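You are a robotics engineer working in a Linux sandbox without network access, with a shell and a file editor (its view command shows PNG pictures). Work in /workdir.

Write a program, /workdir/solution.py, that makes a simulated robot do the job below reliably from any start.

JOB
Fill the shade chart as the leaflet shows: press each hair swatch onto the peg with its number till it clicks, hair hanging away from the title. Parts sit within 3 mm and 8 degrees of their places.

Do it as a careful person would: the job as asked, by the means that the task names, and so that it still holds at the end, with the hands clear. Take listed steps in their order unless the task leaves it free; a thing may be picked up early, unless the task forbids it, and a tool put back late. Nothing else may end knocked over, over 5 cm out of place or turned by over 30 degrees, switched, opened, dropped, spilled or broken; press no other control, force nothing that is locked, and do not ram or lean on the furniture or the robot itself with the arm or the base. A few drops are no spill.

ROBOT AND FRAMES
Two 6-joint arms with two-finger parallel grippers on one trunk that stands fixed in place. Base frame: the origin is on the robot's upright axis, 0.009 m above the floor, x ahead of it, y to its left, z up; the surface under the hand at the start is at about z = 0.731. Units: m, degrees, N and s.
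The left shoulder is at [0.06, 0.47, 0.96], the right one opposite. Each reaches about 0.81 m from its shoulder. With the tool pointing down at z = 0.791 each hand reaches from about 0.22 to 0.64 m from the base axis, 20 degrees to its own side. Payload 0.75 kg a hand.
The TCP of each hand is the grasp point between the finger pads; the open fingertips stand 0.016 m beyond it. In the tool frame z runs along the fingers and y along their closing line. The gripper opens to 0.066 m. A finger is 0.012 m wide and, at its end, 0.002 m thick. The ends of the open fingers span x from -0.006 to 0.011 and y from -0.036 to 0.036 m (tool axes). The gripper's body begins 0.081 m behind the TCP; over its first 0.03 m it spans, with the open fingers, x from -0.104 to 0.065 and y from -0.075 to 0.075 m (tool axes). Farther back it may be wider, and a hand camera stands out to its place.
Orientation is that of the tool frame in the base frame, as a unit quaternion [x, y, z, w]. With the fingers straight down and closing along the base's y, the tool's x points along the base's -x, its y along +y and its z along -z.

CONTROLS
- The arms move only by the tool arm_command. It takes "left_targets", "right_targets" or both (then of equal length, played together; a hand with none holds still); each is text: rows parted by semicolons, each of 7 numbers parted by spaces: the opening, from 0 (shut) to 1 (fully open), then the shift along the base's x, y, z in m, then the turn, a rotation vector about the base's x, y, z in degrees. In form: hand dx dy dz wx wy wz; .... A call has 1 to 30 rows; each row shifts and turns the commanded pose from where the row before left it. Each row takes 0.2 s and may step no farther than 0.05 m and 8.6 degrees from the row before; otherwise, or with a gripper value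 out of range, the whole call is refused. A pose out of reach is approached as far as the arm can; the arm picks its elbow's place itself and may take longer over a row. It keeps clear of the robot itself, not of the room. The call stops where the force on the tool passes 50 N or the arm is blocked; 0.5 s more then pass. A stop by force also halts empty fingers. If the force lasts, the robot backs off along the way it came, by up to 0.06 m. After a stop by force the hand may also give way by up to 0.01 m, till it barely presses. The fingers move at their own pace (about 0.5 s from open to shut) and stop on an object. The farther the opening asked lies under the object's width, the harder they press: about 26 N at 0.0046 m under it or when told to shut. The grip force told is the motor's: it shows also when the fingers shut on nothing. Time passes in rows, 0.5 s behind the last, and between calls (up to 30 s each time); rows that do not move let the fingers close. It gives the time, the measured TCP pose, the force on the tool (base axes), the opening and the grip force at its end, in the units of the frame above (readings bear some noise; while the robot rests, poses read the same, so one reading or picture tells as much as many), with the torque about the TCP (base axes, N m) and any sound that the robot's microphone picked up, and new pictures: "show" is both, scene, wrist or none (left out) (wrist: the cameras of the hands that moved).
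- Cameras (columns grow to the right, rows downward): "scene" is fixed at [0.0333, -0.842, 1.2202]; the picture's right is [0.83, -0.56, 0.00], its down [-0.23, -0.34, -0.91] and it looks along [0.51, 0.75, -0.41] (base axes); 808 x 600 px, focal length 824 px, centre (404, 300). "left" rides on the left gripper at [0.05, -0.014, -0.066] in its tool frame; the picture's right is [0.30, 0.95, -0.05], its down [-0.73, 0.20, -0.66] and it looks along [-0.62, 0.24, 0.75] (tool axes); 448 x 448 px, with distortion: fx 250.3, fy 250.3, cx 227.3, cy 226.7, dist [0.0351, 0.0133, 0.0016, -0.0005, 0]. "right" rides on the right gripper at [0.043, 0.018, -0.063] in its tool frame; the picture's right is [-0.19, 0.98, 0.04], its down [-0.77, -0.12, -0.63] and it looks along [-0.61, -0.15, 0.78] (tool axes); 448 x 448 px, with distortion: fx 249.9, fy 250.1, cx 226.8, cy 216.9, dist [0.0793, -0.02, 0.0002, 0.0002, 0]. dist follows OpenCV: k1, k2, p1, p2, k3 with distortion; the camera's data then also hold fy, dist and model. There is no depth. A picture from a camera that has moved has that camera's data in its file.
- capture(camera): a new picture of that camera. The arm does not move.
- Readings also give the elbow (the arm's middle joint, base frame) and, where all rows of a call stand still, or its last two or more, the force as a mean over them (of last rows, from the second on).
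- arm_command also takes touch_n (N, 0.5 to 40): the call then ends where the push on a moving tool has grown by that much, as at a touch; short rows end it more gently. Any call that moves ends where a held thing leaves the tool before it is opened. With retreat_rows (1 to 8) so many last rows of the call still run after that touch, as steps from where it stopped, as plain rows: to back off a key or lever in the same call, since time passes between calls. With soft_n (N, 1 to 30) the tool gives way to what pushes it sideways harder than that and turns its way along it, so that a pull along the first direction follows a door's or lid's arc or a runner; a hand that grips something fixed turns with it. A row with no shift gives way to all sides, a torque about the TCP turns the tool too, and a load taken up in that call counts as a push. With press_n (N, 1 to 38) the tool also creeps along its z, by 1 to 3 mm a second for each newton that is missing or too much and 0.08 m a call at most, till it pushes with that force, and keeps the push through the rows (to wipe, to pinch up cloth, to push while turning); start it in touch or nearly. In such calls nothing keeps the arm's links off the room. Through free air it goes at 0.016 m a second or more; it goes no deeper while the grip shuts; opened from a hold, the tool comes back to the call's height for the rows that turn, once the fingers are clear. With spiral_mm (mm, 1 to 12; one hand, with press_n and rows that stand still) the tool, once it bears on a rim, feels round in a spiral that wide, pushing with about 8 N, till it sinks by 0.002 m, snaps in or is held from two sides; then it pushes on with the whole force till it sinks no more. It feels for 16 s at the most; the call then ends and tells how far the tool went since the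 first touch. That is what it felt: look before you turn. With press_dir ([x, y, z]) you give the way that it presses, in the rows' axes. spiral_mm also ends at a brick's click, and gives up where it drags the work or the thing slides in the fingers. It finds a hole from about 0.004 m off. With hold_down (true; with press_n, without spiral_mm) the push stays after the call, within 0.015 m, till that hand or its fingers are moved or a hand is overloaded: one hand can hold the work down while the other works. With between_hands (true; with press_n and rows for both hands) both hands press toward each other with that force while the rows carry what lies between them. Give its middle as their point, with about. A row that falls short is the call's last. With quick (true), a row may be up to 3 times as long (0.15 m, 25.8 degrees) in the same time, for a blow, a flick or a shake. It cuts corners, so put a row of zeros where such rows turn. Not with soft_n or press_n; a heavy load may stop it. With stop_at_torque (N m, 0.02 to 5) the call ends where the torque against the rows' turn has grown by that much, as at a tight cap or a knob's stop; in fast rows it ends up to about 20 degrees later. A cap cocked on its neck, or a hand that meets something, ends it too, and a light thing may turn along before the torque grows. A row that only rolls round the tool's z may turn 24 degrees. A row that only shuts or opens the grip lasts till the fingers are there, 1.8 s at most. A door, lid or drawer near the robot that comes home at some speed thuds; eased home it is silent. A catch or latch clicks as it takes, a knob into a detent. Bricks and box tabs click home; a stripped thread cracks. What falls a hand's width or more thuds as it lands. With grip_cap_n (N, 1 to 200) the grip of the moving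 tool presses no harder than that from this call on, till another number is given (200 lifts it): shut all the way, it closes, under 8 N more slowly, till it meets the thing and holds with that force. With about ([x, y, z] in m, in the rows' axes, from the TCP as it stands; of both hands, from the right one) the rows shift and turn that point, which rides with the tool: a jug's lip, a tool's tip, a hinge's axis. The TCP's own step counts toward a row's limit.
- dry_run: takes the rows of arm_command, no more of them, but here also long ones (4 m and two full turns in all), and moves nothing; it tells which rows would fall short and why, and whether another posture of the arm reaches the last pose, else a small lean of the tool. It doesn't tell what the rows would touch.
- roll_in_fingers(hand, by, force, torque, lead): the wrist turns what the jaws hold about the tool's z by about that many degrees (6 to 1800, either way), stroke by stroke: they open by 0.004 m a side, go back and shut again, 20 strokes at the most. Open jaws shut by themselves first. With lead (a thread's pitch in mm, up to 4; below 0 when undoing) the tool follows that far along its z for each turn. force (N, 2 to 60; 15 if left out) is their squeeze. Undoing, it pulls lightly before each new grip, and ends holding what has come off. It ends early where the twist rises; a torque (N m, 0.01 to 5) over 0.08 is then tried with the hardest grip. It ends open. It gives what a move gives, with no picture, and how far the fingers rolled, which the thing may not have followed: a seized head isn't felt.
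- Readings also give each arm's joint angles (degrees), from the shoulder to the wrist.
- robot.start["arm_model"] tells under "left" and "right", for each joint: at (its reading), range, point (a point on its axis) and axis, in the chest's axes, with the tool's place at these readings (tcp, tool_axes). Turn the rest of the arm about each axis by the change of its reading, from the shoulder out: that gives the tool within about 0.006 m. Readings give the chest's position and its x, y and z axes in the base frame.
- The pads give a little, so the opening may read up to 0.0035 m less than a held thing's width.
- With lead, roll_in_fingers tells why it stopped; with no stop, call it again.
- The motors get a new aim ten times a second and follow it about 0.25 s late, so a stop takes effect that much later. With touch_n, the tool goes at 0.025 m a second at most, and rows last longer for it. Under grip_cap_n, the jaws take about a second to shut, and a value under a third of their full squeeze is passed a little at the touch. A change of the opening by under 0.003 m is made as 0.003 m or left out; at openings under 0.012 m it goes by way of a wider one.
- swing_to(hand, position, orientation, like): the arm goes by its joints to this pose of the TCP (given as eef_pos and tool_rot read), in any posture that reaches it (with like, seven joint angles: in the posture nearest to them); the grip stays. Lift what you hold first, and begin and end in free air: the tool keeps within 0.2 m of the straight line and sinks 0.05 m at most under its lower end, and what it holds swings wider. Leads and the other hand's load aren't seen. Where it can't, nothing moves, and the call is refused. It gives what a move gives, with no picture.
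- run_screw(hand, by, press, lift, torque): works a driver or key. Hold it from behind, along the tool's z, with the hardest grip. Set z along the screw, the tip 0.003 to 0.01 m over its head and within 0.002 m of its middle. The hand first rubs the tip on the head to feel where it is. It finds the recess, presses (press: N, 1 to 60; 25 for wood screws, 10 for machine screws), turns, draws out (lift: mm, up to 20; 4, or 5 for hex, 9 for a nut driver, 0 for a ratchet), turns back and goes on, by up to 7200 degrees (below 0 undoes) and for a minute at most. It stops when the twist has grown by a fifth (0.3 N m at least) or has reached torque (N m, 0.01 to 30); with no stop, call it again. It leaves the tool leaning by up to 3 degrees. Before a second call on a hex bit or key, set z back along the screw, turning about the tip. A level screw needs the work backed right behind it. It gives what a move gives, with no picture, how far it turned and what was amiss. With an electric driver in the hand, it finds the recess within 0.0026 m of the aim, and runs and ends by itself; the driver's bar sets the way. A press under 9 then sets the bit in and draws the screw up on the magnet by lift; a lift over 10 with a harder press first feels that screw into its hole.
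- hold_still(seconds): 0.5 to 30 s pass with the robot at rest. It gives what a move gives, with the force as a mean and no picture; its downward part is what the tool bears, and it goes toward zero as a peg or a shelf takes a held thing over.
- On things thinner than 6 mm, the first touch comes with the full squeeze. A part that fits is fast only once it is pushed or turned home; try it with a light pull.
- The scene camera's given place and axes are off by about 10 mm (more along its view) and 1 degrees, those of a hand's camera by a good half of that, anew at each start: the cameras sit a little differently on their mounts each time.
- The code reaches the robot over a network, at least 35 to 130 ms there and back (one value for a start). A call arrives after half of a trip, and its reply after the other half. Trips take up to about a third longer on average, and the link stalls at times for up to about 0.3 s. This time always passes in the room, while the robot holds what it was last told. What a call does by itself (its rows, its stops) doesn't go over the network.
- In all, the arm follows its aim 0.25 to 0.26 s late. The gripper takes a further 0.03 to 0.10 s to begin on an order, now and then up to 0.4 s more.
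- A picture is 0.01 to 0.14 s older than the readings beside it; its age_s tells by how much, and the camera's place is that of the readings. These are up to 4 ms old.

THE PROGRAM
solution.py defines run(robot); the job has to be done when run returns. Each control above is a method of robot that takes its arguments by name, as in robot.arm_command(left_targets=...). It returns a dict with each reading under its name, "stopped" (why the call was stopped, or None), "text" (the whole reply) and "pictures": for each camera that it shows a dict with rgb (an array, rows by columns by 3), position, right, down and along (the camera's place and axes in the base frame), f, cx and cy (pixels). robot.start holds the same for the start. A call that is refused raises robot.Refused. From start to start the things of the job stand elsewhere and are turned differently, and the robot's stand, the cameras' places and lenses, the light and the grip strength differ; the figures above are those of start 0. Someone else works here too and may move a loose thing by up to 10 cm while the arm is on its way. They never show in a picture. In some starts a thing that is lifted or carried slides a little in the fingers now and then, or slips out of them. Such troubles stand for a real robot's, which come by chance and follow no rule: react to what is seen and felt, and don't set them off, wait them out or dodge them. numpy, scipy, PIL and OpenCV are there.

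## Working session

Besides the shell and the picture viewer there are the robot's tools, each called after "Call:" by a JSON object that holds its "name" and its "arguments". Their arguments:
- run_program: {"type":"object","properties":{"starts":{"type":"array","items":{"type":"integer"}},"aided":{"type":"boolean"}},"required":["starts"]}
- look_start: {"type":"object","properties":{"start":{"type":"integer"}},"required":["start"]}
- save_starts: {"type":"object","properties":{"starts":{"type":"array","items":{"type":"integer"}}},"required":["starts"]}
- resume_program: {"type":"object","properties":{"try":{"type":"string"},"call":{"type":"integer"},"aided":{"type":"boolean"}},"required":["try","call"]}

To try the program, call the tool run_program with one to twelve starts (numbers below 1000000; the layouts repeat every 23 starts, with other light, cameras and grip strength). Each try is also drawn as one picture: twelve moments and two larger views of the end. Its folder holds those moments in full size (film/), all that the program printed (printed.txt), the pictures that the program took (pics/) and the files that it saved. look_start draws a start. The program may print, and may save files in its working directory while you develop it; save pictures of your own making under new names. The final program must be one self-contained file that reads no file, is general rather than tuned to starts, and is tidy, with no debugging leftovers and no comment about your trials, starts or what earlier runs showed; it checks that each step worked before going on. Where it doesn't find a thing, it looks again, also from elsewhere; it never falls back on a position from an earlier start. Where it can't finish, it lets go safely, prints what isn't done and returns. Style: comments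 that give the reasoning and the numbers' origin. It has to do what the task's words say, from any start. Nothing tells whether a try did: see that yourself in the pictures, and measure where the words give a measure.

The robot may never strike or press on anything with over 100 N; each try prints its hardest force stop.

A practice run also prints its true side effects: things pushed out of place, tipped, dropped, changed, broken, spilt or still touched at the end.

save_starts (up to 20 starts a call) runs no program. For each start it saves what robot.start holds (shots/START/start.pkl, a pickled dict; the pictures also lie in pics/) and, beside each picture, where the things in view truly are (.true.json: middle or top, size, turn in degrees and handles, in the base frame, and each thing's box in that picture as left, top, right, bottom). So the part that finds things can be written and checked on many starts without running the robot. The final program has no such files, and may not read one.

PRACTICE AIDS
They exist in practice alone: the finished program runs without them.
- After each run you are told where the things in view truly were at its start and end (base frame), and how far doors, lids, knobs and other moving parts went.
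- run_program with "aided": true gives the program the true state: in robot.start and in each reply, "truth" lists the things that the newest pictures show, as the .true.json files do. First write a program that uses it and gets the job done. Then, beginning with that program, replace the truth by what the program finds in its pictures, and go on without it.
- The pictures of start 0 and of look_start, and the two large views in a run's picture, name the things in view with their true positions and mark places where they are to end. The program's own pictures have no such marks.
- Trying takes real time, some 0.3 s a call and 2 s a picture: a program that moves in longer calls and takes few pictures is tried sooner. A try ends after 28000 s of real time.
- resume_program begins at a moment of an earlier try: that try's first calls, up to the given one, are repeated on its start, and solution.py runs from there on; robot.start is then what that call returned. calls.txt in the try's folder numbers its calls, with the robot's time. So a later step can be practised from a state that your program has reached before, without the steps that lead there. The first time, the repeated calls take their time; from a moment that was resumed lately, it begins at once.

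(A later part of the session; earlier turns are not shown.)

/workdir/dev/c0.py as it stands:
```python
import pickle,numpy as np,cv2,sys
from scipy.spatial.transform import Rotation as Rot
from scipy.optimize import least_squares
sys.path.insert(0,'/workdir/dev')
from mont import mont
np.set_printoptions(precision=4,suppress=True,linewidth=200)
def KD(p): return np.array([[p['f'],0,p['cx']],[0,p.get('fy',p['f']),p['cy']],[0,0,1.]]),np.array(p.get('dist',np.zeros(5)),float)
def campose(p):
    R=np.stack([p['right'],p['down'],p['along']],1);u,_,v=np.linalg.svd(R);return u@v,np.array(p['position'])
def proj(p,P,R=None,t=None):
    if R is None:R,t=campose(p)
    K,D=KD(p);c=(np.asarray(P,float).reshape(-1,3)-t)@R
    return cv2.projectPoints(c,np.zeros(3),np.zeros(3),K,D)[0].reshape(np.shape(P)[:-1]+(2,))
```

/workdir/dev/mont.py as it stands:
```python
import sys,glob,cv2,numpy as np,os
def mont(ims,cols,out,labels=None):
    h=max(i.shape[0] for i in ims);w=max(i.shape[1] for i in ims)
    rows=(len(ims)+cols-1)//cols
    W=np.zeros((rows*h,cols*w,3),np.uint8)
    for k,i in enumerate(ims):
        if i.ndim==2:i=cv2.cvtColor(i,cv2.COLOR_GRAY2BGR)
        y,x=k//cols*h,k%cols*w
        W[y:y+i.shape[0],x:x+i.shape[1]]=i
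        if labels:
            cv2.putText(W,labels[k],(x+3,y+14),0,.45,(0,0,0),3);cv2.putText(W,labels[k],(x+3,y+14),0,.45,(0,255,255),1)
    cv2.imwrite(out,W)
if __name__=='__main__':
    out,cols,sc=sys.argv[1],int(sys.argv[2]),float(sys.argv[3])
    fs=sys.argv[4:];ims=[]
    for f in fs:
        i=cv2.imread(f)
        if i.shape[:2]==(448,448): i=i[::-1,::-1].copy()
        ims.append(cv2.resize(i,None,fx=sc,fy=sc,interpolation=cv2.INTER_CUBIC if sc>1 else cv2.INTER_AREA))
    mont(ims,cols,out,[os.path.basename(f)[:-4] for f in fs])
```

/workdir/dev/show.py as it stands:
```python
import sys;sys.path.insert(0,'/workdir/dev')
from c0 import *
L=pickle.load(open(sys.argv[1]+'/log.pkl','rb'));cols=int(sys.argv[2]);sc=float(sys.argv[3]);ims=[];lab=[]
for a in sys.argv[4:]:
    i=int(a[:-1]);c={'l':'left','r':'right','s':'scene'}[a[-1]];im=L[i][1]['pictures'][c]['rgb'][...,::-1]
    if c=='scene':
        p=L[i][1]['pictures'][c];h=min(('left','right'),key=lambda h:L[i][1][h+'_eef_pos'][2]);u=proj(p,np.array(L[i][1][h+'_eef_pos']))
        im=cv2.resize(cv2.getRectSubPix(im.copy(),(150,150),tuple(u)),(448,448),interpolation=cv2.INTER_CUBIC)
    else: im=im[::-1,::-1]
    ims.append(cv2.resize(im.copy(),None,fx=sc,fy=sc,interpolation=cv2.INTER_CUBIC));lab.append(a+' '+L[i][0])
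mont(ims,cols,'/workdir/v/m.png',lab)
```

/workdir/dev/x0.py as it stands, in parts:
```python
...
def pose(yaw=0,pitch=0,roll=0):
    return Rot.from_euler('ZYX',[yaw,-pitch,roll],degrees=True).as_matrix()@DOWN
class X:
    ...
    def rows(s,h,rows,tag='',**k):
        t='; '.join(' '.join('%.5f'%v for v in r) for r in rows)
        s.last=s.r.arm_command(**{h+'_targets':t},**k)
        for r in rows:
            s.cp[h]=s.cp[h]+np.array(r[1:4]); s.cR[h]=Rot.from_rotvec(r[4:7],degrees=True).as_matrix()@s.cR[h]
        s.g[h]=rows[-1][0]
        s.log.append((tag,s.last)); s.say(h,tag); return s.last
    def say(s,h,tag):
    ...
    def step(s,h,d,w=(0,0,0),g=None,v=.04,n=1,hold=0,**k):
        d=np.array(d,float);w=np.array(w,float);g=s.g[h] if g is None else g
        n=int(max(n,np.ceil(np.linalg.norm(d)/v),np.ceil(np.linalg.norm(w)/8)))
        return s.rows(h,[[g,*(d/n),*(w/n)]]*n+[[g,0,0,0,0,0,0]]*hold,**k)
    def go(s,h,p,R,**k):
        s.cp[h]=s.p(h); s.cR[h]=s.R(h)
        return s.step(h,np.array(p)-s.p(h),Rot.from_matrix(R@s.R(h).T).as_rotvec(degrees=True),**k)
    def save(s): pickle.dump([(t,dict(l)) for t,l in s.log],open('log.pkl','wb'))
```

View /workdir/v/m.png

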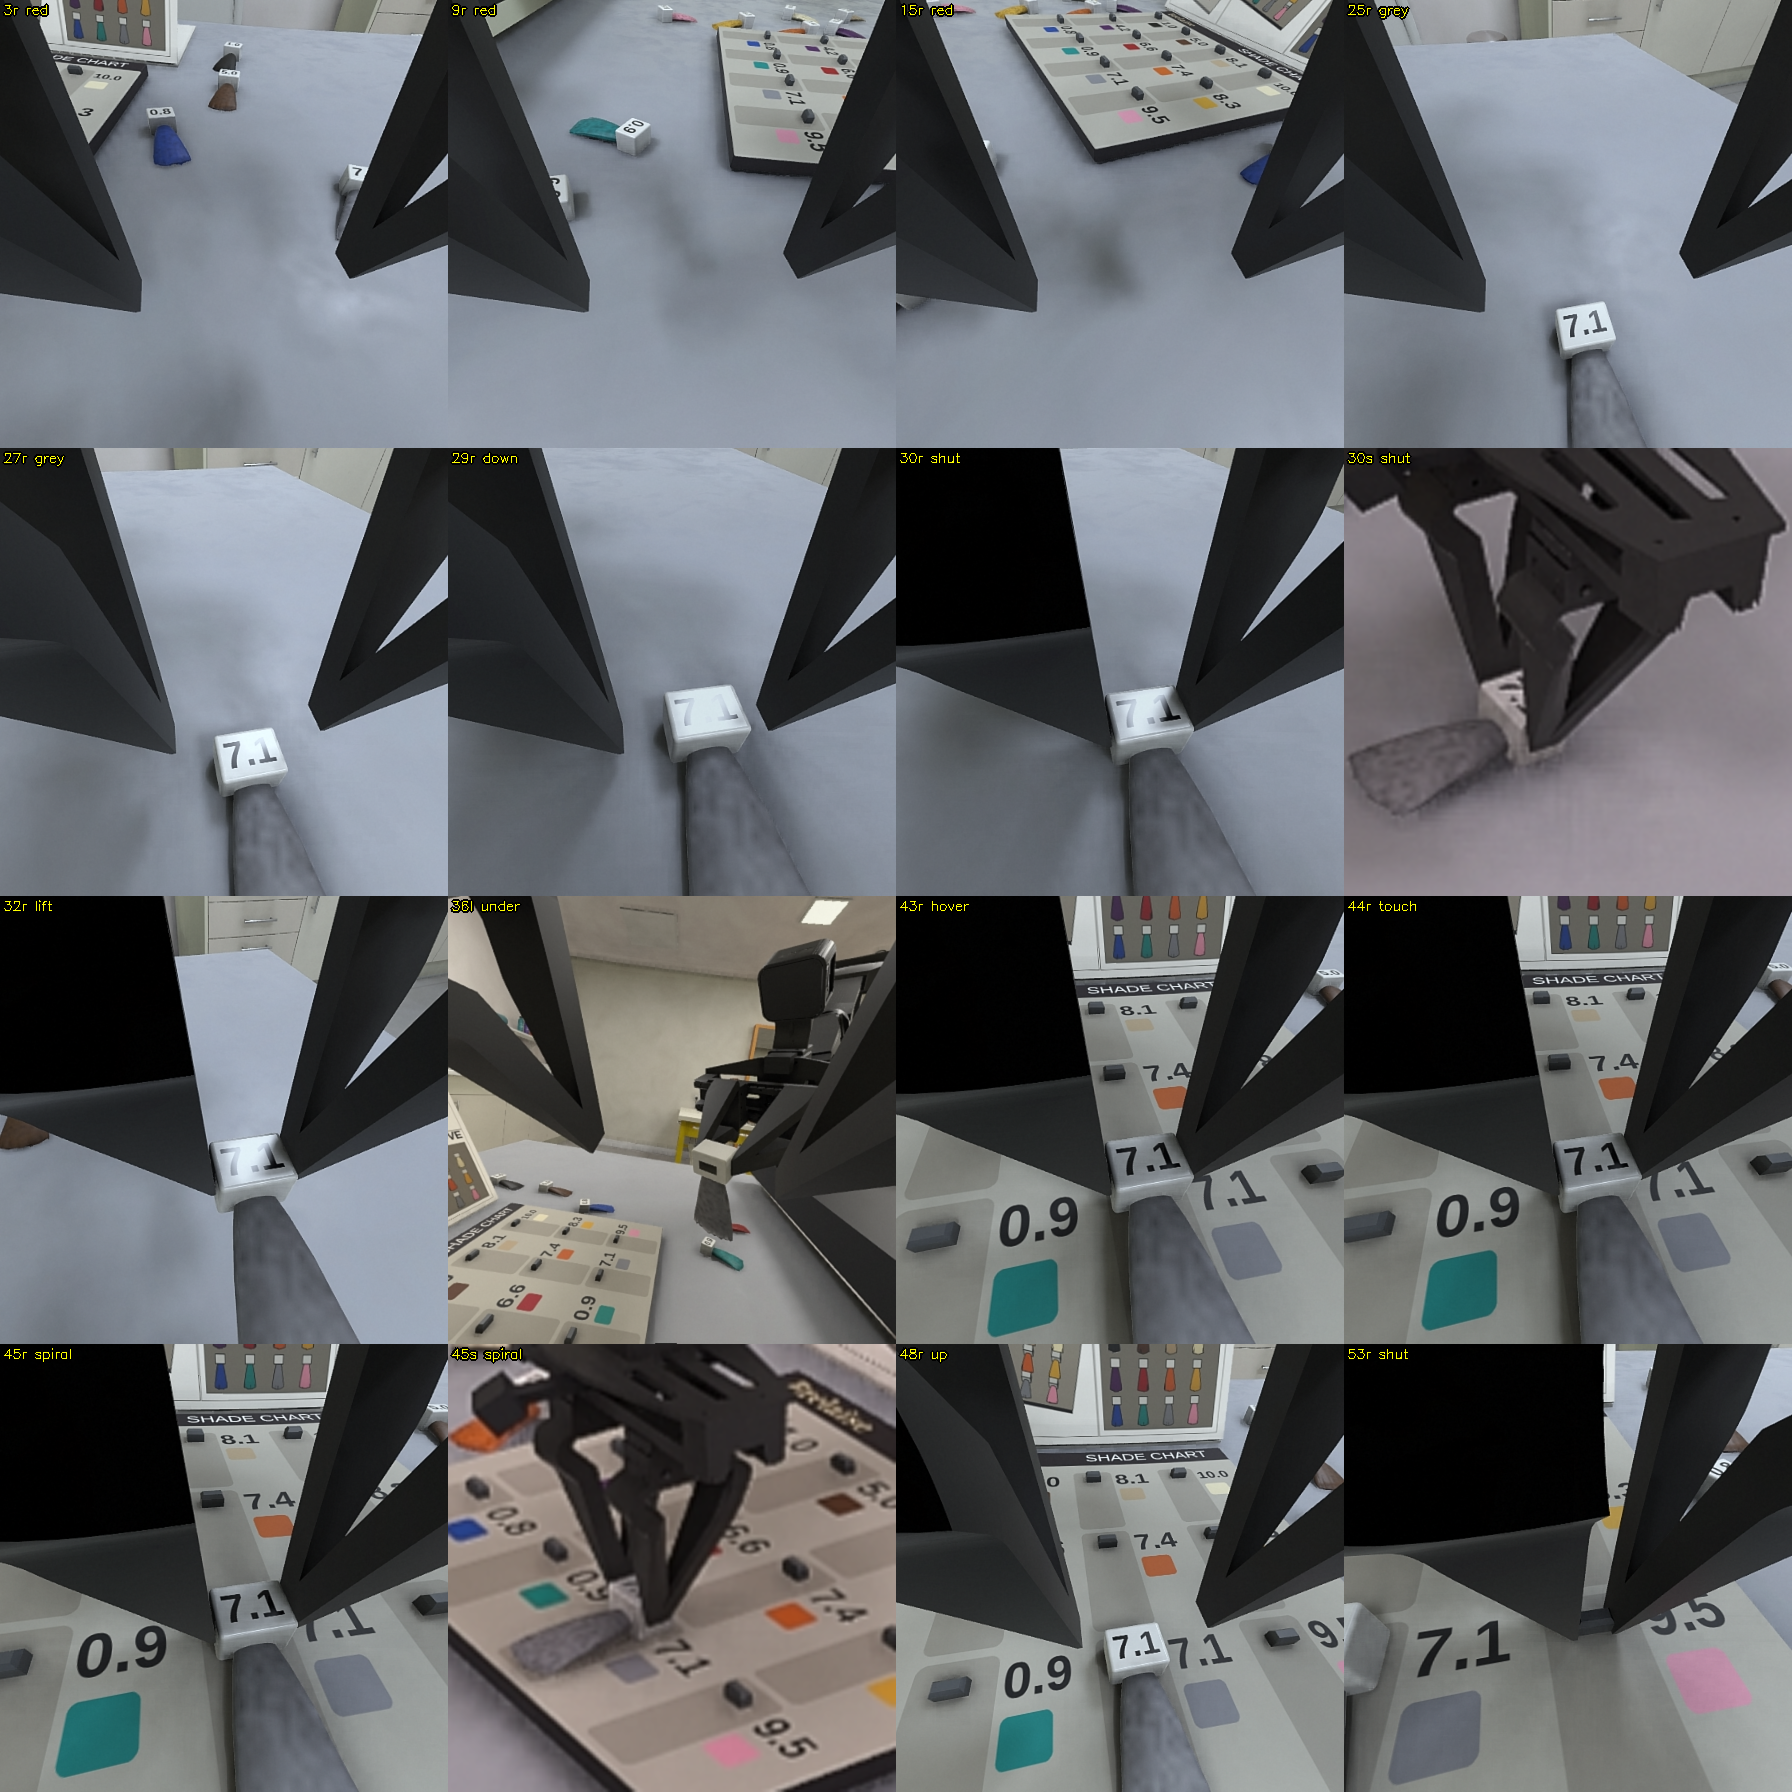

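```bash
cd /workdir && head -c 600 runs/003_start0/calls.txt; sed -i "s/s.log.append((tag,s.last)); s.say/s.last['rows']=(h,rows,k); s.log.append((tag,s.last)); s.say/" dev/x0.py
cat > dev/e3.py <<'E'
def run(robot):
    x=X(robot); h='right'; x.say=lambda *a:None
    TIP=np.array([.0059+.0005-.001,-.002,.016-.0068+.008])
    def tip(p,yaw=0,pitch=0,roll=0,it=2,**k):
        R=pose(yaw-3.1,pitch,roll)
        for i in range(it-1): x.go(h,np.array(p)-R@TIP,R,tag='go',g=k.get('g'),hold=2)
        return x.go(h,np.array(p)-R@TIP,R,hold=2,**k)
    def clip(cx,cy,yaw):
        a=np.radians(yaw+90);return np.array([cx+.022*np.cos(a),cy+.022*np.sin(a),.731]),yaw+90
    Z=np.array([0,0,1.]);rng=np.random.default_rng(0)
    try:
        for i in range(10):
            p=rng.uniform((.3,-.35,.85),(.5,-.12,.9));a=rng.uniform(-40,40);b=rng.uniform(0,20)
            tip(p,a,b,it=4,tag='rand')
            for j in range(4): tip(p+rng.normal(0,.003,3),a,b,it=1,tag='fine')
        tip((.5,-.3,.8),0,it=1,tag='look',show='wrist')
        t=min([t for t in x.last['truth'] if t['name']=='hair swatch'],key=lambda t:np.hypot(t['centre'][0]-.53,t['centre'][1]+.284));print(t)
        c,a=clip(*t['centre'][:2],t['yaw'])
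        for dy,pi,z in ((0,0,.05),(45,0,.03),(90,0,.04),(140,0,.03),(60,0,.04),(-60,0,.03),(-120,0,.03),(-170,0,.03),(-80,0,.06)):
            tip(c+z*Z,a+dy,pi,it=1,tag='loose',show='wrist')
        t=min([t for t in x.last['truth'] if t['name']=='hair swatch'],key=lambda t:np.hypot(t['centre'][0]-.53,t['centre'][1]+.284));print(t)
        c,a=clip(*t['centre'][:2],t['yaw'])
        tip(c+.04*Z,a,g=.7,tag='pre',show='wrist')
        tip(c+.006*Z,a+15,tag='down',show='wrist')
        x.step(h,(0,0,0),g=0,n=3,tag='shut',show='wrist')
        tip(c+.06*Z,a,tag='lift',show='wrist')
        peg=np.array([.532-.069*.951,-.084-.0997*.951,.746])
        tip(peg+.04*Z,0,tag='hover')
        tip(peg+.02*Z,0,it=3,tag='hover',show='wrist')
        del x.say
        x.step(h,(0,0,-.02),n=8,touch_n=6,tag='touch',show='wrist')
        x.step(h,(0,0,0),n=10,press_n=25,spiral_mm=4,tag='spiral',show='wrist')
        x.step(h,(0,0,0),g=.6,n=3,tag='open',show='wrist')
        x.step(h,(0,0,.06),n=3,g=1,tag='up')
        x.say=lambda *a:None
        for dy,pi,z in ((0,-20,.06),(0,20,.04),(45,0,.04),(90,0,.04),(90,30,.025),(125,0,.04),(60,-15,.06),(-45,0,.04),(-90,20,.025),(-130,0,.04),(-175,0,.04),(-175,-20,.04)):
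            tip(peg+z*Z+[-.015,0,0],dy,pi,it=1,tag='seated',show='wrist')
    finally: x.save()
E
cat dev/x0.py dev/e3.py > solution.py
```

```text
1 2.2 s arm_command
2 3.1 s arm_command
3 3.9 s arm_command
4 5.0 s arm_command
5 5.8 s arm_command
6 7.7 s arm_command
7 8.6 s arm_command
8 10.5 s arm_command
9 11.3 s arm_command
10 12.7 s arm_command
11 13.4 s arm_command
12 15.4 s arm_command
13 16.2 s arm_command
14 19.0 s arm_command
15 19.7 s arm_command
16 23.5 s arm_command
17 24.2 s arm_command
18 26.4 s arm_command
19 27.1 s arm_command
20 29.1 s arm_command
21 29.9 s arm_command
22 32.8 s arm_command
23 33.5 s arm_command
24 35.5 s arm_command
25 36.3 s arm_command
26 37.1 s arm_command
27 37.9 s arm_command
28 38.6 s arm_command
```

Call:
{"name": "run_program", "arguments": {"starts": [0], "aided": true}}

```text
start 0: the program ran to its end; ended at 191 s after 118 calls; force stops 0; side effects: none; picture: runs/004_start0/film.png
truly, at the start (base frame, m): hair swatch middle [0.73, -0.325, 0.739], turned -100.0 degrees; hair swatch middle [0.631, -0.328, 0.739], turned -94.0 degrees; hair swatch middle [0.654, 0.241, 0.739], turned 123.0 degrees; hair swatch middle [0.557, 0.213, 0.739], turned 71.0 degrees; hair swatch middle [0.611, 0.136, 0.739], turned 58.0 degrees; hair swatch middle [0.355, -0.357, 0.739], turned -75.0 degrees; hair swatch middle [0.526, 0.117, 0.739], turned -72.0 degrees; hair swatch middle [0.431, 0.134, 0.739], turned -65.0 degrees; hair swatch middle [0.53, -0.284, 0.739], turned -68.0 degrees; hair swatch middle [0.31, -0.207, 0.739], turned -114.0 degrees; hair swatch middle [0.465, -0.429, 0.739], turned -101.0 degrees; hair swatch middle [0.344, 0.141, 0.739], turned 117.0 degrees; shade chart middle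 [0.532, -0.084, 0.742], turned -90.0 degrees
truly, at the end (base frame, m): hair swatch middle [0.73, -0.325, 0.739], turned -100.0 degrees; hair swatch middle [0.631, -0.328, 0.739], turned -94.0 degrees; hair swatch middle [0.654, 0.241, 0.739], turned 123.0 degrees; hair swatch middle [0.557, 0.213, 0.739], turned 71.0 degrees; hair swatch middle [0.611, 0.136, 0.739], turned 58.0 degrees; hair swatch middle [0.355, -0.357, 0.739], turned -75.0 degrees; hair swatch middle [0.526, 0.117, 0.739], turned -72.0 degrees; hair swatch middle [0.431, 0.134, 0.739], turned -65.0 degrees; hair swatch middle [0.443, -0.178, 0.754], turned -90.0 degrees; hair swatch middle [0.31, -0.207, 0.739], turned -114.0 degrees; hair swatch middle [0.465, -0.429, 0.739], turned -101.0 degrees; hair swatch middle [0.344, 0.141, 0.739], turned 117.0 degrees; shade chart middle [0.531, -0.084, 0.742], turned -90.0 degrees; chart leaflet middle [0.79, -0.057, 0.859], turned -89.0 degrees
{'name': 'hair swatch', 'centre': [0.53, -0.284, 0.739], 'size': [0.029, 0.063, 0.016], 'yaw': -68.0, 'tilt': 0, 'foot_top_z': [0.731, 0.747]}
{'name': 'hair swatch', 'centre': [0.53, -0.284, 0.739], 'size': [0.029, 0.063, 0.016], 'yaw': -68.0, 'tilt': 0, 'foot_top_z': [0.731, 0.747]}
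103 touch r t 146.3 p [ 0.4723 -0.1772  0.775 ] p-c [ 0.4187 -0.0903 11.8   ] r-c [-0.22  0.46 -0.34] F [-4.8, -3.1, -0.6] w 0.0242 25.8 stopped in row 6 (right hand): the force on the tool changed by as much as was asked; the commanded pose now lies on the row's line, as far along as the tool got ["stopped in row 6 (right hand): the force on the tool changed by as much as was asked; the commanded pose now lies on the row's line, as far along as the tool got"]
104 spiral r t 163.6 p [ 0.4731 -0.1797  0.7679] p-c [ 1.2187 -2.5903  4.7   ] r-c [-0.49 -1.13  0.01] F [-2.5, -1.4, 2.8] w 0.0222 25.7 stopped in row 10 (right hand): it sank and bears again, or is held from two sides; the commanded pose is now the measured one ['the right tool went since the first touch: [-0.0002, -0.0031, -0.007]', 'stopped in row 10 (right hand): it sank and bears again, or is held from two sides; the commanded pose is now the measured one']
105 open r t 164.9 p [ 0.4732 -0.1798  0.7672] p-c [ 1.3187 -2.6903  4.    ] r-c [-0.37 -1.14  0.01] F [5.9, 4.4, -0.1] w 0.0402 0.0 None []
106 up r t 166.1 p [ 0.4712 -0.1816  0.8152] p-c [-0.6813 -4.4903 -8.    ] r-c [-1.26 -0.08 -0.11] F [0.4, 0.7, -6.1] w 0.0659 0.0 None []
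```

```bash
cd /workdir && cat > dev/k1.py <<'E'
import numpy as np
from scipy.spatial.transform import Rotation as Rot
def ik(sh,p,R,L1=.3059,L2=.300,L3=.2):
    w=p-L3*R[:,2]-sh
    a=np.arctan2(w[1],w[0]);r=np.hypot(w[0],w[1]);d=np.linalg.norm(w)
    el=np.arctan2(w[2],r)
    up=el+np.arccos(np.clip((L1**2+d*d-L2**2)/(2*L1*d),-1,1));fo=el-np.arccos(np.clip((L2**2+d*d-L1**2)/(2*L2*d),-1,1))
    F=Rot.from_euler('ZY',[a,-fo]).as_matrix()
    G=F.T@R@np.array([[0,0,-1],[0,1,0],[1,0,0.]])
    e=Rot.from_matrix(G).as_euler('XYX')
    return np.degrees([a,-up,up-fo,*e])
E
cat > /tmp/a.py <<'E'
import sys;sys.path.insert(0,'/workdir/dev')
from c0 import *
from k1 import *
np.set_printoptions(precision=2,suppress=True,linewidth=200,formatter={'float':lambda v:'%6.2f'%v})
L=pickle.load(open('/workdir/runs/004_start0/log.pkl','rb'))
sh=np.array([.06,-.47,.96]);d=L[0][1]
cp=np.array(d['right_eef_pos']);cR=Rot.from_quat(d['right_tool_rot']).as_matrix();q0=ik(sh,cp,cR);print(q0,d['right_joint angles'])
for tag,d in L[1:49]:
    for r in d['rows'][1]:
        cp=cp+np.round(r[1:4],5);cR=Rot.from_rotvec(r[4:7],degrees=True).as_matrix()@cR
    p=np.array(d['right_eef_pos']);R=Rot.from_quat(d['right_tool_rot']).as_matrix()
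    q=ik(sh,p,R);print(tag,'dq',q-q0,'lag',ik(sh,cp,cR)-q,(cp-p)*1000,np.array(d['right_mean force']));q0=q
E
python3 /tmp/a.py; python3 dev/show.py runs/004_start0 4 1 82r 84r 89r 96r 98r 102r 104r 107r 110r 111r 115r 117r
```

```text
[ 50.23 -71.96  68.13   0.06  94.47  50.01] [50.2, 6.9, 0.0, 79.2, 0.1, 94.6, 49.9]
go dq [-15.83   9.21  28.38 -20.17 -41.16  37.75] lag [ -0.42   1.14  -1.07   0.43   0.41  -0.61] [  3.61  -0.12  -3.53] [  0.74   0.94   3.21]
go dq [ -0.26   1.46  -0.94   0.28   0.69  -0.44] lag [ -0.57   0.82  -1.22   0.57   0.15  -0.76] [  5.61   0.58  -0.76] [ -6.77  -4.49   0.21]
go dq [ -0.15   0.00  -0.04   0.07  -0.11  -0.17] lag [ -0.58   0.50  -1.31   0.67  -0.02  -0.75] [  6.81   1.68   1.91] [ -2.69  -1.50  -0.40]
rand dq [ -0.08  -0.03  -0.07   0.34  -0.19  -0.31] lag [ -0.51   0.21  -1.33   0.41   0.00  -0.43] [  7.51   1.88   4.28] [ -2.58  -0.68  -2.13]
fine dq [  0.06   0.02  -1.31   0.02   0.66   0.03] lag [ -0.12   0.10  -1.00   0.30   0.18  -0.07] [  4.39   2.69   3.69] [ -2.21  -2.01  -3.15]
fine dq [  0.02  -0.18   1.93  -0.30  -1.38   0.42] lag [ -0.43  -0.47  -0.54   0.17   0.21  -0.22] [  3.98  -0.61   5.69] [  7.76   5.40  -2.60]
fine dq [ -0.85  -0.60   0.20  -0.07  -0.03  -0.64] lag [ -0.45  -0.52  -0.44   0.19   0.31  -0.36] [  3.20  -1.39   5.51] [  7.96   5.26  -3.44]
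fine dq [  0.77   0.04   0.06  -0.49   0.35   1.07] lag [ -0.34  -0.61  -0.15   0.59   0.11  -0.59] [  1.26  -0.29   4.55] [  7.00   3.70  -3.57]
go dq [ -4.76  -1.70  -2.92  17.65   7.04 -16.24] lag [ -0.39  -0.62  -0.66   0.46  -0.01  -0.52] [  4.78   1.11   7.31] [  0.88   0.24  -5.24]
go dq [ -0.06  -0.15  -0.17   0.14  -0.19  -0.28] lag [ -0.37  -0.58  -0.90   0.26  -0.18  -0.43] [  6.70   1.62   8.26] [  1.72   1.03  -4.54]
go dq [  0.00  -0.02  -0.16  -0.12  -0.05  -0.05] lag [ -0.35  -0.53  -0.97   0.16  -0.29  -0.28] [  7.42   1.83   8.31] [  1.36   1.27  -4.91]
rand dq [ -0.03   0.03  -0.19  -0.05  -0.33   0.00] lag [ -0.31  -0.52  -0.85   0.11  -0.07  -0.13] [  6.04   1.24   7.66] [  3.16   2.02  -4.42]
fine dq [  0.03  -0.54   0.16  -0.18   0.40   0.21] lag [ -0.02  -0.42  -0.81   0.23   0.13   0.07] [  3.96   2.80   6.72] [  4.00   1.94  -4.84]
fine dq [ -0.02   0.04   0.19   0.04  -0.64  -0.03] lag [ -0.29   0.19  -0.59   0.32   0.04  -0.24] [  3.26   0.58   1.41] [  6.49   3.47  -0.45]
fine dq [ -0.01  -0.03   0.10   0.18  -0.09   0.05] lag [ -0.06   0.86  -0.47   0.20   0.01  -0.11] [  1.40   0.95  -3.87] [ -0.88  -0.90   1.20]
fine dq [ -0.01   0.02   0.03   0.02   0.11  -0.02] lag [ -0.03   1.10  -0.77   0.09   0.67  -0.21] [  0.79   0.48  -4.20] [ -0.59  -0.18   2.05]
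go dq [  0.63  -8.24  15.32   1.48 -22.91 -68.85] lag [  0.40  -0.52   0.05  -1.54  -0.48   1.44] [  1.93   0.66   3.90] [  7.72   4.52  -2.15]
go dq [ -0.19  -1.43   0.32   0.52  -0.51  -1.21] lag [  0.43  -0.42  -0.01  -1.78  -0.33   2.22] [  1.81   0.30   3.42] [  7.18   4.19  -2.40]
go dq [ -0.05   0.03  -0.06   0.07   0.10   0.60] lag [  0.52  -0.36  -0.02  -2.07  -0.25   2.38] [  1.59   0.14   2.94] [  6.40   3.80  -2.76]
rand dq [  0.08  -0.05   0.06  -0.77   0.01   0.40] lag [  0.52  -0.25  -0.08  -1.58  -0.20   2.13] [  1.17   1.08   2.46] [  6.20   3.37  -4.02]
fine dq [ -0.79   0.03  -0.61   0.96   1.55  -1.08] lag [  0.36  -0.34  -0.35  -1.48  -0.74   1.59] [  4.73   1.94   5.12] [  0.29   0.32  -5.47]
fine dq [  0.56   0.01  -0.30  -0.43  -0.99   0.69] lag [  0.60   0.42  -0.59  -1.60  -0.83   1.81] [  4.75   3.82   1.33] [ -2.70  -2.17  -0.69]
fine dq [  0.78  -0.02  -0.04  -0.16   0.15   0.78] lag [  0.79   0.10  -0.49  -1.84  -0.24   2.13] [  2.49   3.43   2.43] [ -1.57  -1.47  -2.94]
fine dq [ -0.14   0.36  -0.33   0.11  -0.03  -0.33] lag [  0.52   0.78  -0.82  -1.88  -0.29   1.99] [  4.68   2.41  -0.58] [ -5.83  -2.84   0.21]
go dq [ 19.02  17.36 -22.70  -3.52  23.46  64.48] lag [  0.12   1.01  -1.46   0.36   0.82   0.38] [  1.34   4.49  -1.02] [ -5.22  -6.09   0.09]
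go dq [  0.03   0.02  -0.07   1.06   0.10   0.43] lag [  0.13   0.72  -0.89   0.47   0.15  -0.11] [  0.58   4.35  -1.43] [ -4.04  -5.24   0.21]
go dq [ -0.01   0.07   0.01   0.09  -0.45  -0.38] lag [  0.15   0.36  -0.34   0.49  -0.07  -0.22] [ -0.88   3.01  -1.24] [  2.89   2.92   1.91]
rand dq [ -0.03  -0.12   0.64   0.03  -0.35   0.09] lag [  0.20   0.13  -0.43   0.49   0.06  -0.43] [ -0.84   3.57   0.95] [  4.13   4.75   0.84]
fine dq [  0.13   0.06  -0.08   0.14  -0.17  -0.18] lag [  0.17   0.55  -0.85   0.33   0.07  -0.38] [  0.89   4.52  -0.31] [  2.00   1.78   1.13]
fine dq [  0.03  -0.03   0.63  -0.02  -0.59   0.07] lag [  0.14   0.24  -0.63   0.18   0.17  -0.34] [  0.65   3.17   1.07] [  3.91   4.52   0.48]
fine dq [ -0.47   0.09  -0.69   0.05   0.97  -0.98] lag [ -0.15   0.18  -1.28   0.03   0.47  -0.13] [  4.61   3.54   4.54] [ -2.49  -2.45  -3.06]
fine dq [  0.53  -0.08  -1.20  -0.22   0.79   1.29] lag [  0.16   0.08  -1.16   0.08   0.59  -0.09] [  1.98   4.45   4.79] [ -2.06  -2.51  -3.33]
go dq [-24.97 -20.87  24.82   6.49 -10.37 -76.19] lag [  0.61  -0.61   0.32  -1.40  -0.78   1.46] [  1.06   0.41   2.39] [  7.56   3.86  -1.69]
go dq [  0.00  -0.83   1.42  -1.69  -1.58   1.33] lag [  0.96  -0.43   0.37  -1.75  -0.94   1.92] [  0.66   1.68   1.27] [  8.28   3.10  -1.10]
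go dq [  0.53   0.00   0.07  -0.72  -0.12   0.86] lag [  0.76  -0.27   0.35  -1.31  -1.00   1.44] [  0.86   1.75   0.45] [  6.60   2.45  -0.67]
rand dq [ -0.05   0.02  -0.03   0.46  -0.16  -0.47] lag [  0.61  -0.14   0.36  -1.30  -0.91   1.41] [  0.76   0.72  -0.47] [  5.40   2.84  -0.76]
fine dq [  0.69  -0.06   0.59  -0.10  -1.02   0.95] lag [  0.82   0.61  -0.02  -1.43  -0.56   1.61] [  0.61   1.76  -3.35] [  2.47   0.89   2.31]
fine dq [  0.01   0.02  -0.03  -0.01   0.71   0.06] lag [  0.58   0.66  -0.45  -1.40  -0.16   1.21] [  2.43   1.04  -1.72] [ -4.05  -1.91  -0.82]
fine dq [ -1.20   1.29  -1.55   0.14   0.53  -1.39] lag [  0.58   0.69  -0.49  -1.35  -0.41   1.15] [  3.34   1.58  -1.64] [ -6.48  -2.43  -0.85]
fine dq [ -0.09  -0.00   0.88   0.02  -0.18  -0.22] lag [  0.59  -0.40   0.48  -1.31  -1.22   1.24] [  1.41   0.78   0.71] [  6.93   3.73  -0.80]
go dq [ -7.23   9.93 -13.82   6.06  -7.24 -11.21] lag [  0.73   0.27  -0.55  -1.79  -0.75   1.92] [  4.38   2.82   1.48] [ -6.24  -1.74   1.52]
go dq [  0.07   0.73  -1.51  -0.33   0.98   0.37] lag [  0.93   0.18  -0.26  -2.03  -0.84   2.35] [  2.74   3.35   0.55] [ -7.86  -2.82  -0.64]
go dq [  0.14  -0.03   0.07  -0.06  -0.05   0.17] lag [  1.00   0.12  -0.02  -2.25  -0.90   2.67] [  1.60   3.08  -0.28] [ -1.50  -1.21   0.93]
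rand dq [  0.47   0.01  -0.01  -1.18  -0.10   1.69] lag [  0.61   0.05   0.22  -1.29  -0.86   1.30] [  0.66   1.91  -0.91] [  3.74   0.92   1.99]
fine dq [  0.01   0.04   0.13   1.09  -0.00  -1.03] lag [  0.92   0.15   0.30  -1.72  -1.09   1.82] [  0.26   3.17  -2.04] [  2.49   0.58   2.87]
fine dq [  0.04  -0.02   0.16   0.01   0.08  -0.08] lag [  0.68  -0.55   0.47  -2.00  -0.78   1.87] [ -0.19   0.45   2.12] [  5.81   2.24  -1.14]
fine dq [ -0.67  -0.07   0.55   0.05  -0.53  -0.75] lag [  0.62  -0.23   0.23  -1.97  -1.00   1.88] [  1.65   0.63   1.16] [  5.91   2.01   0.94]
fine dq [  0.27  -0.24   0.03  -0.36   0.39   0.64] lag [  0.99  -0.87   0.20  -2.02  -0.68   2.26] [  0.50   3.17   6.00] [  8.09   1.99  -3.38]Traceback (most recent call last):
  File "/workdir/dev/show.py", line 5, in <module>
    i=int(a[:-1]);c={'l':'left','r':'right','s':'scene'}[a[-1]];im=L[i][1]['pictures'][c]['rgb'][...,::-1]
                                                                   ~~~~~~~~~~~~~~~~~~~^^^
KeyError: 'right'
```

View /workdir/v/m.png

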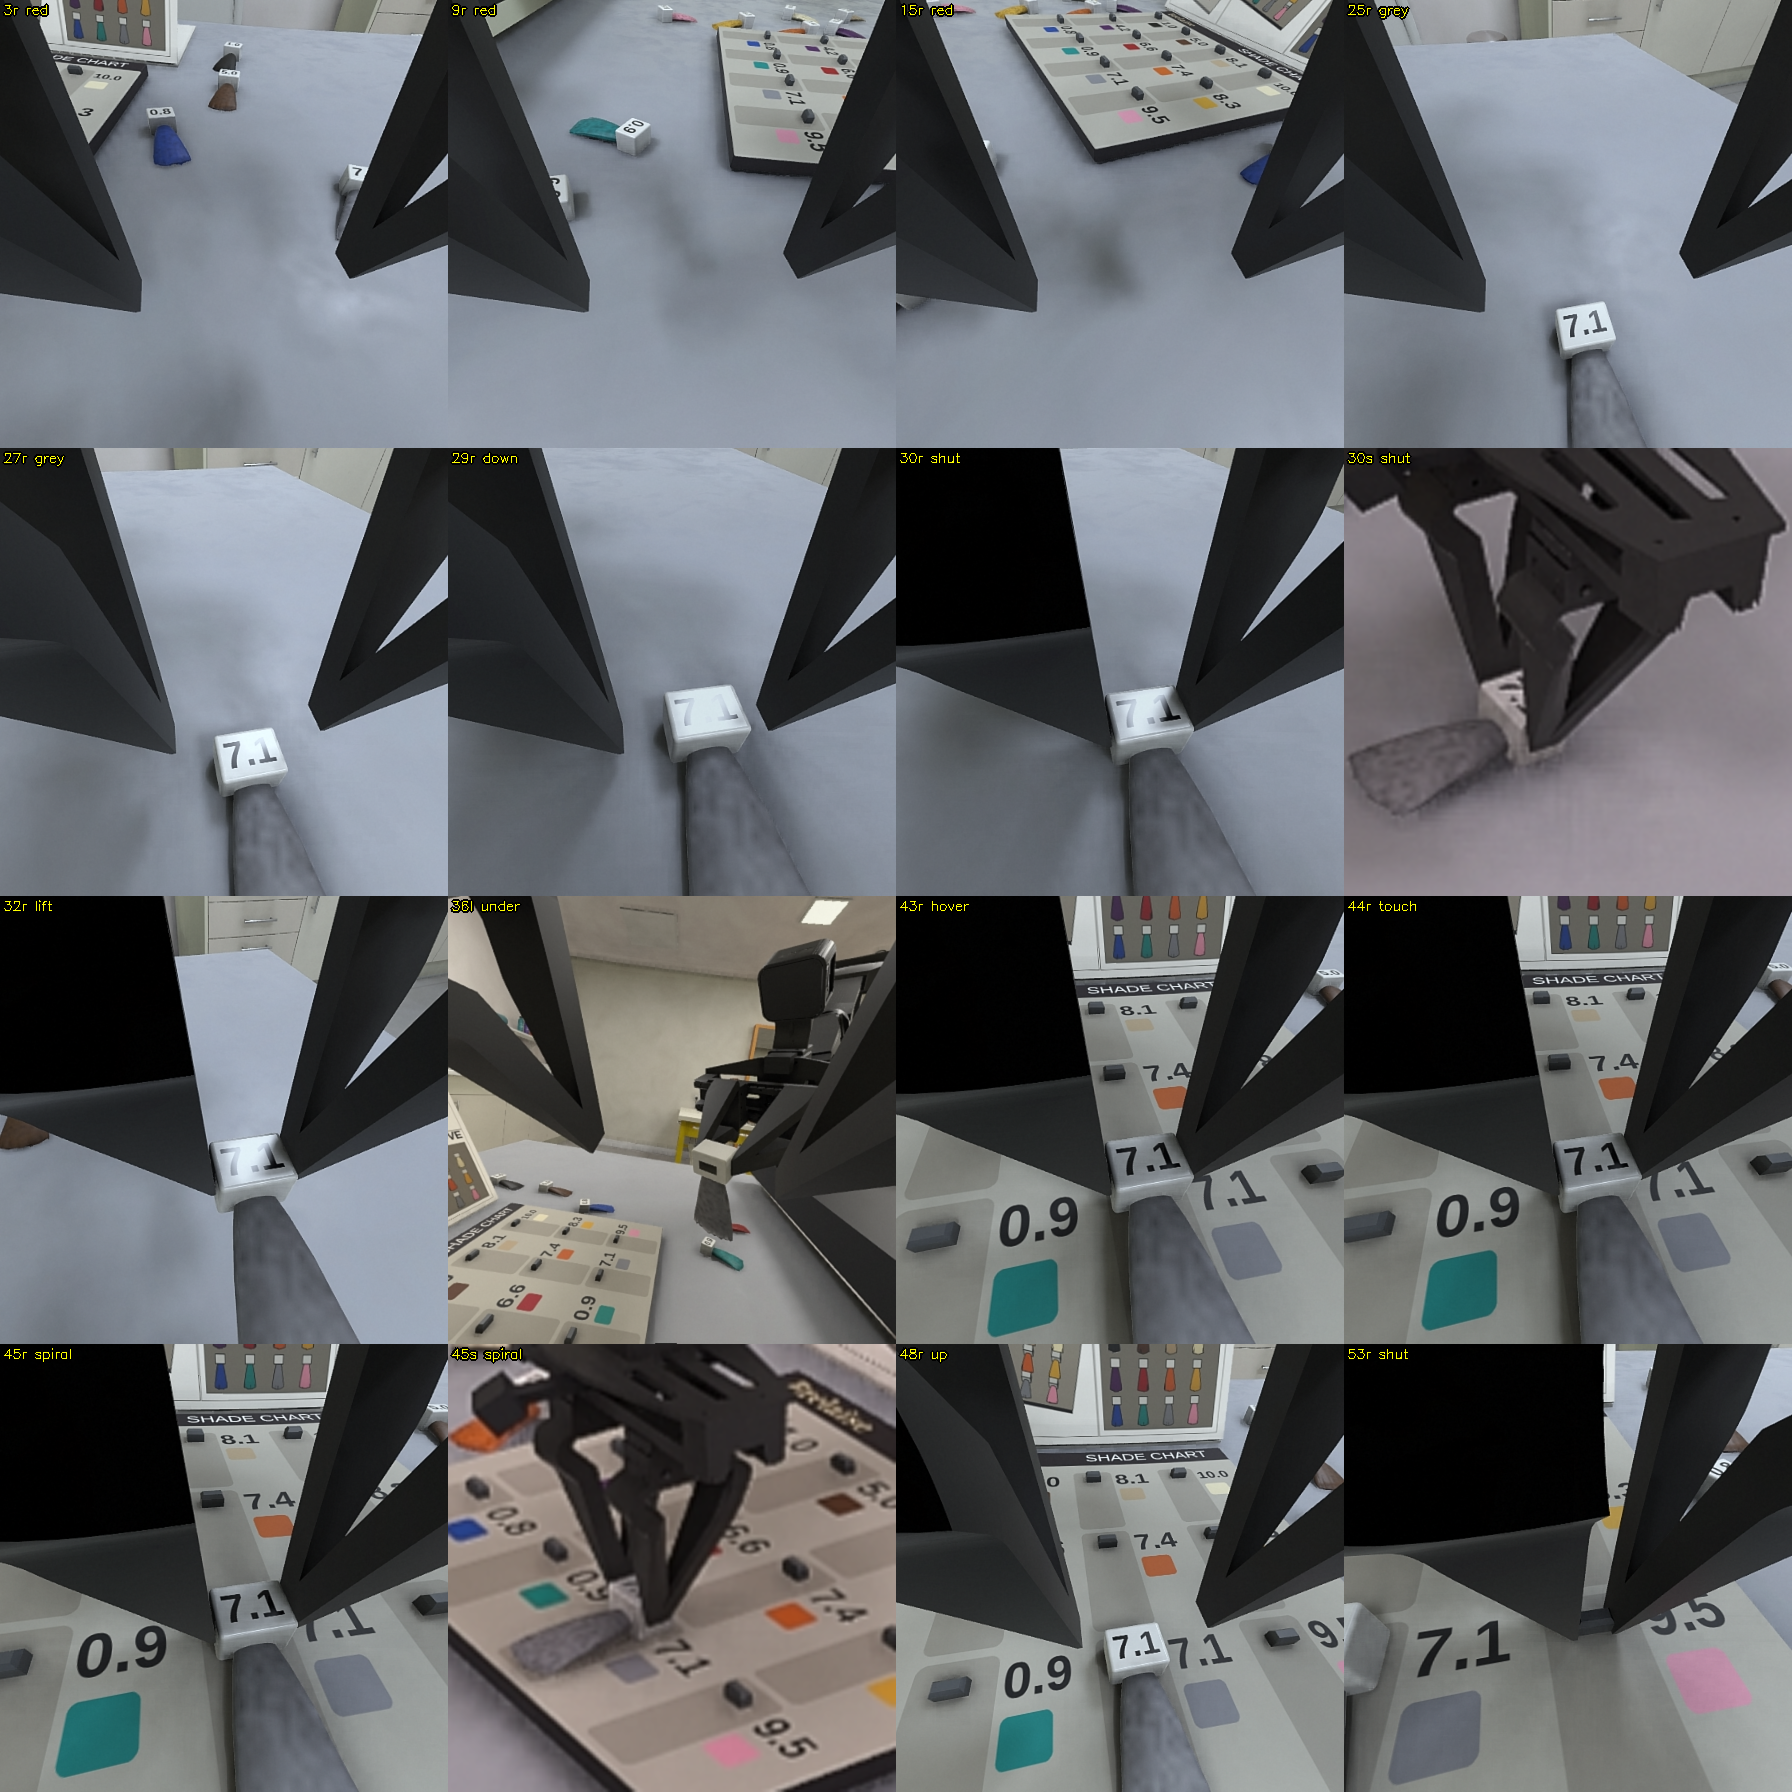

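```bash
cd /workdir; python3 -c "
import pickle
L=pickle.load(open('runs/004_start0/log.pkl','rb'))
print([(i,t) for i,(t,d) in enumerate(L) if d.get('pictures')])"; python3 dev/show.py runs/004_start0 4 1 82r 84r 89r 95r 104r 107r 111r 117r
```

```text
[(0, 'start'), (81, 'look'), (82, 'loose'), (83, 'loose'), (84, 'loose'), (85, 'loose'), (86, 'loose'), (87, 'loose'), (88, 'loose'), (89, 'loose'), (90, 'loose'), (92, 'pre'), (94, 'down'), (95, 'shut'), (97, 'lift'), (102, 'hover'), (103, 'touch'), (104, 'spiral'), (105, 'open'), (107, 'seated'), (108, 'seated'), (109, 'seated'), (110, 'seated'), (111, 'seated'), (112, 'seated'), (113, 'seated'), (114, 'seated'), (115, 'seated'), (116, 'seated'), (117, 'seated'), (118, 'seated')]
```

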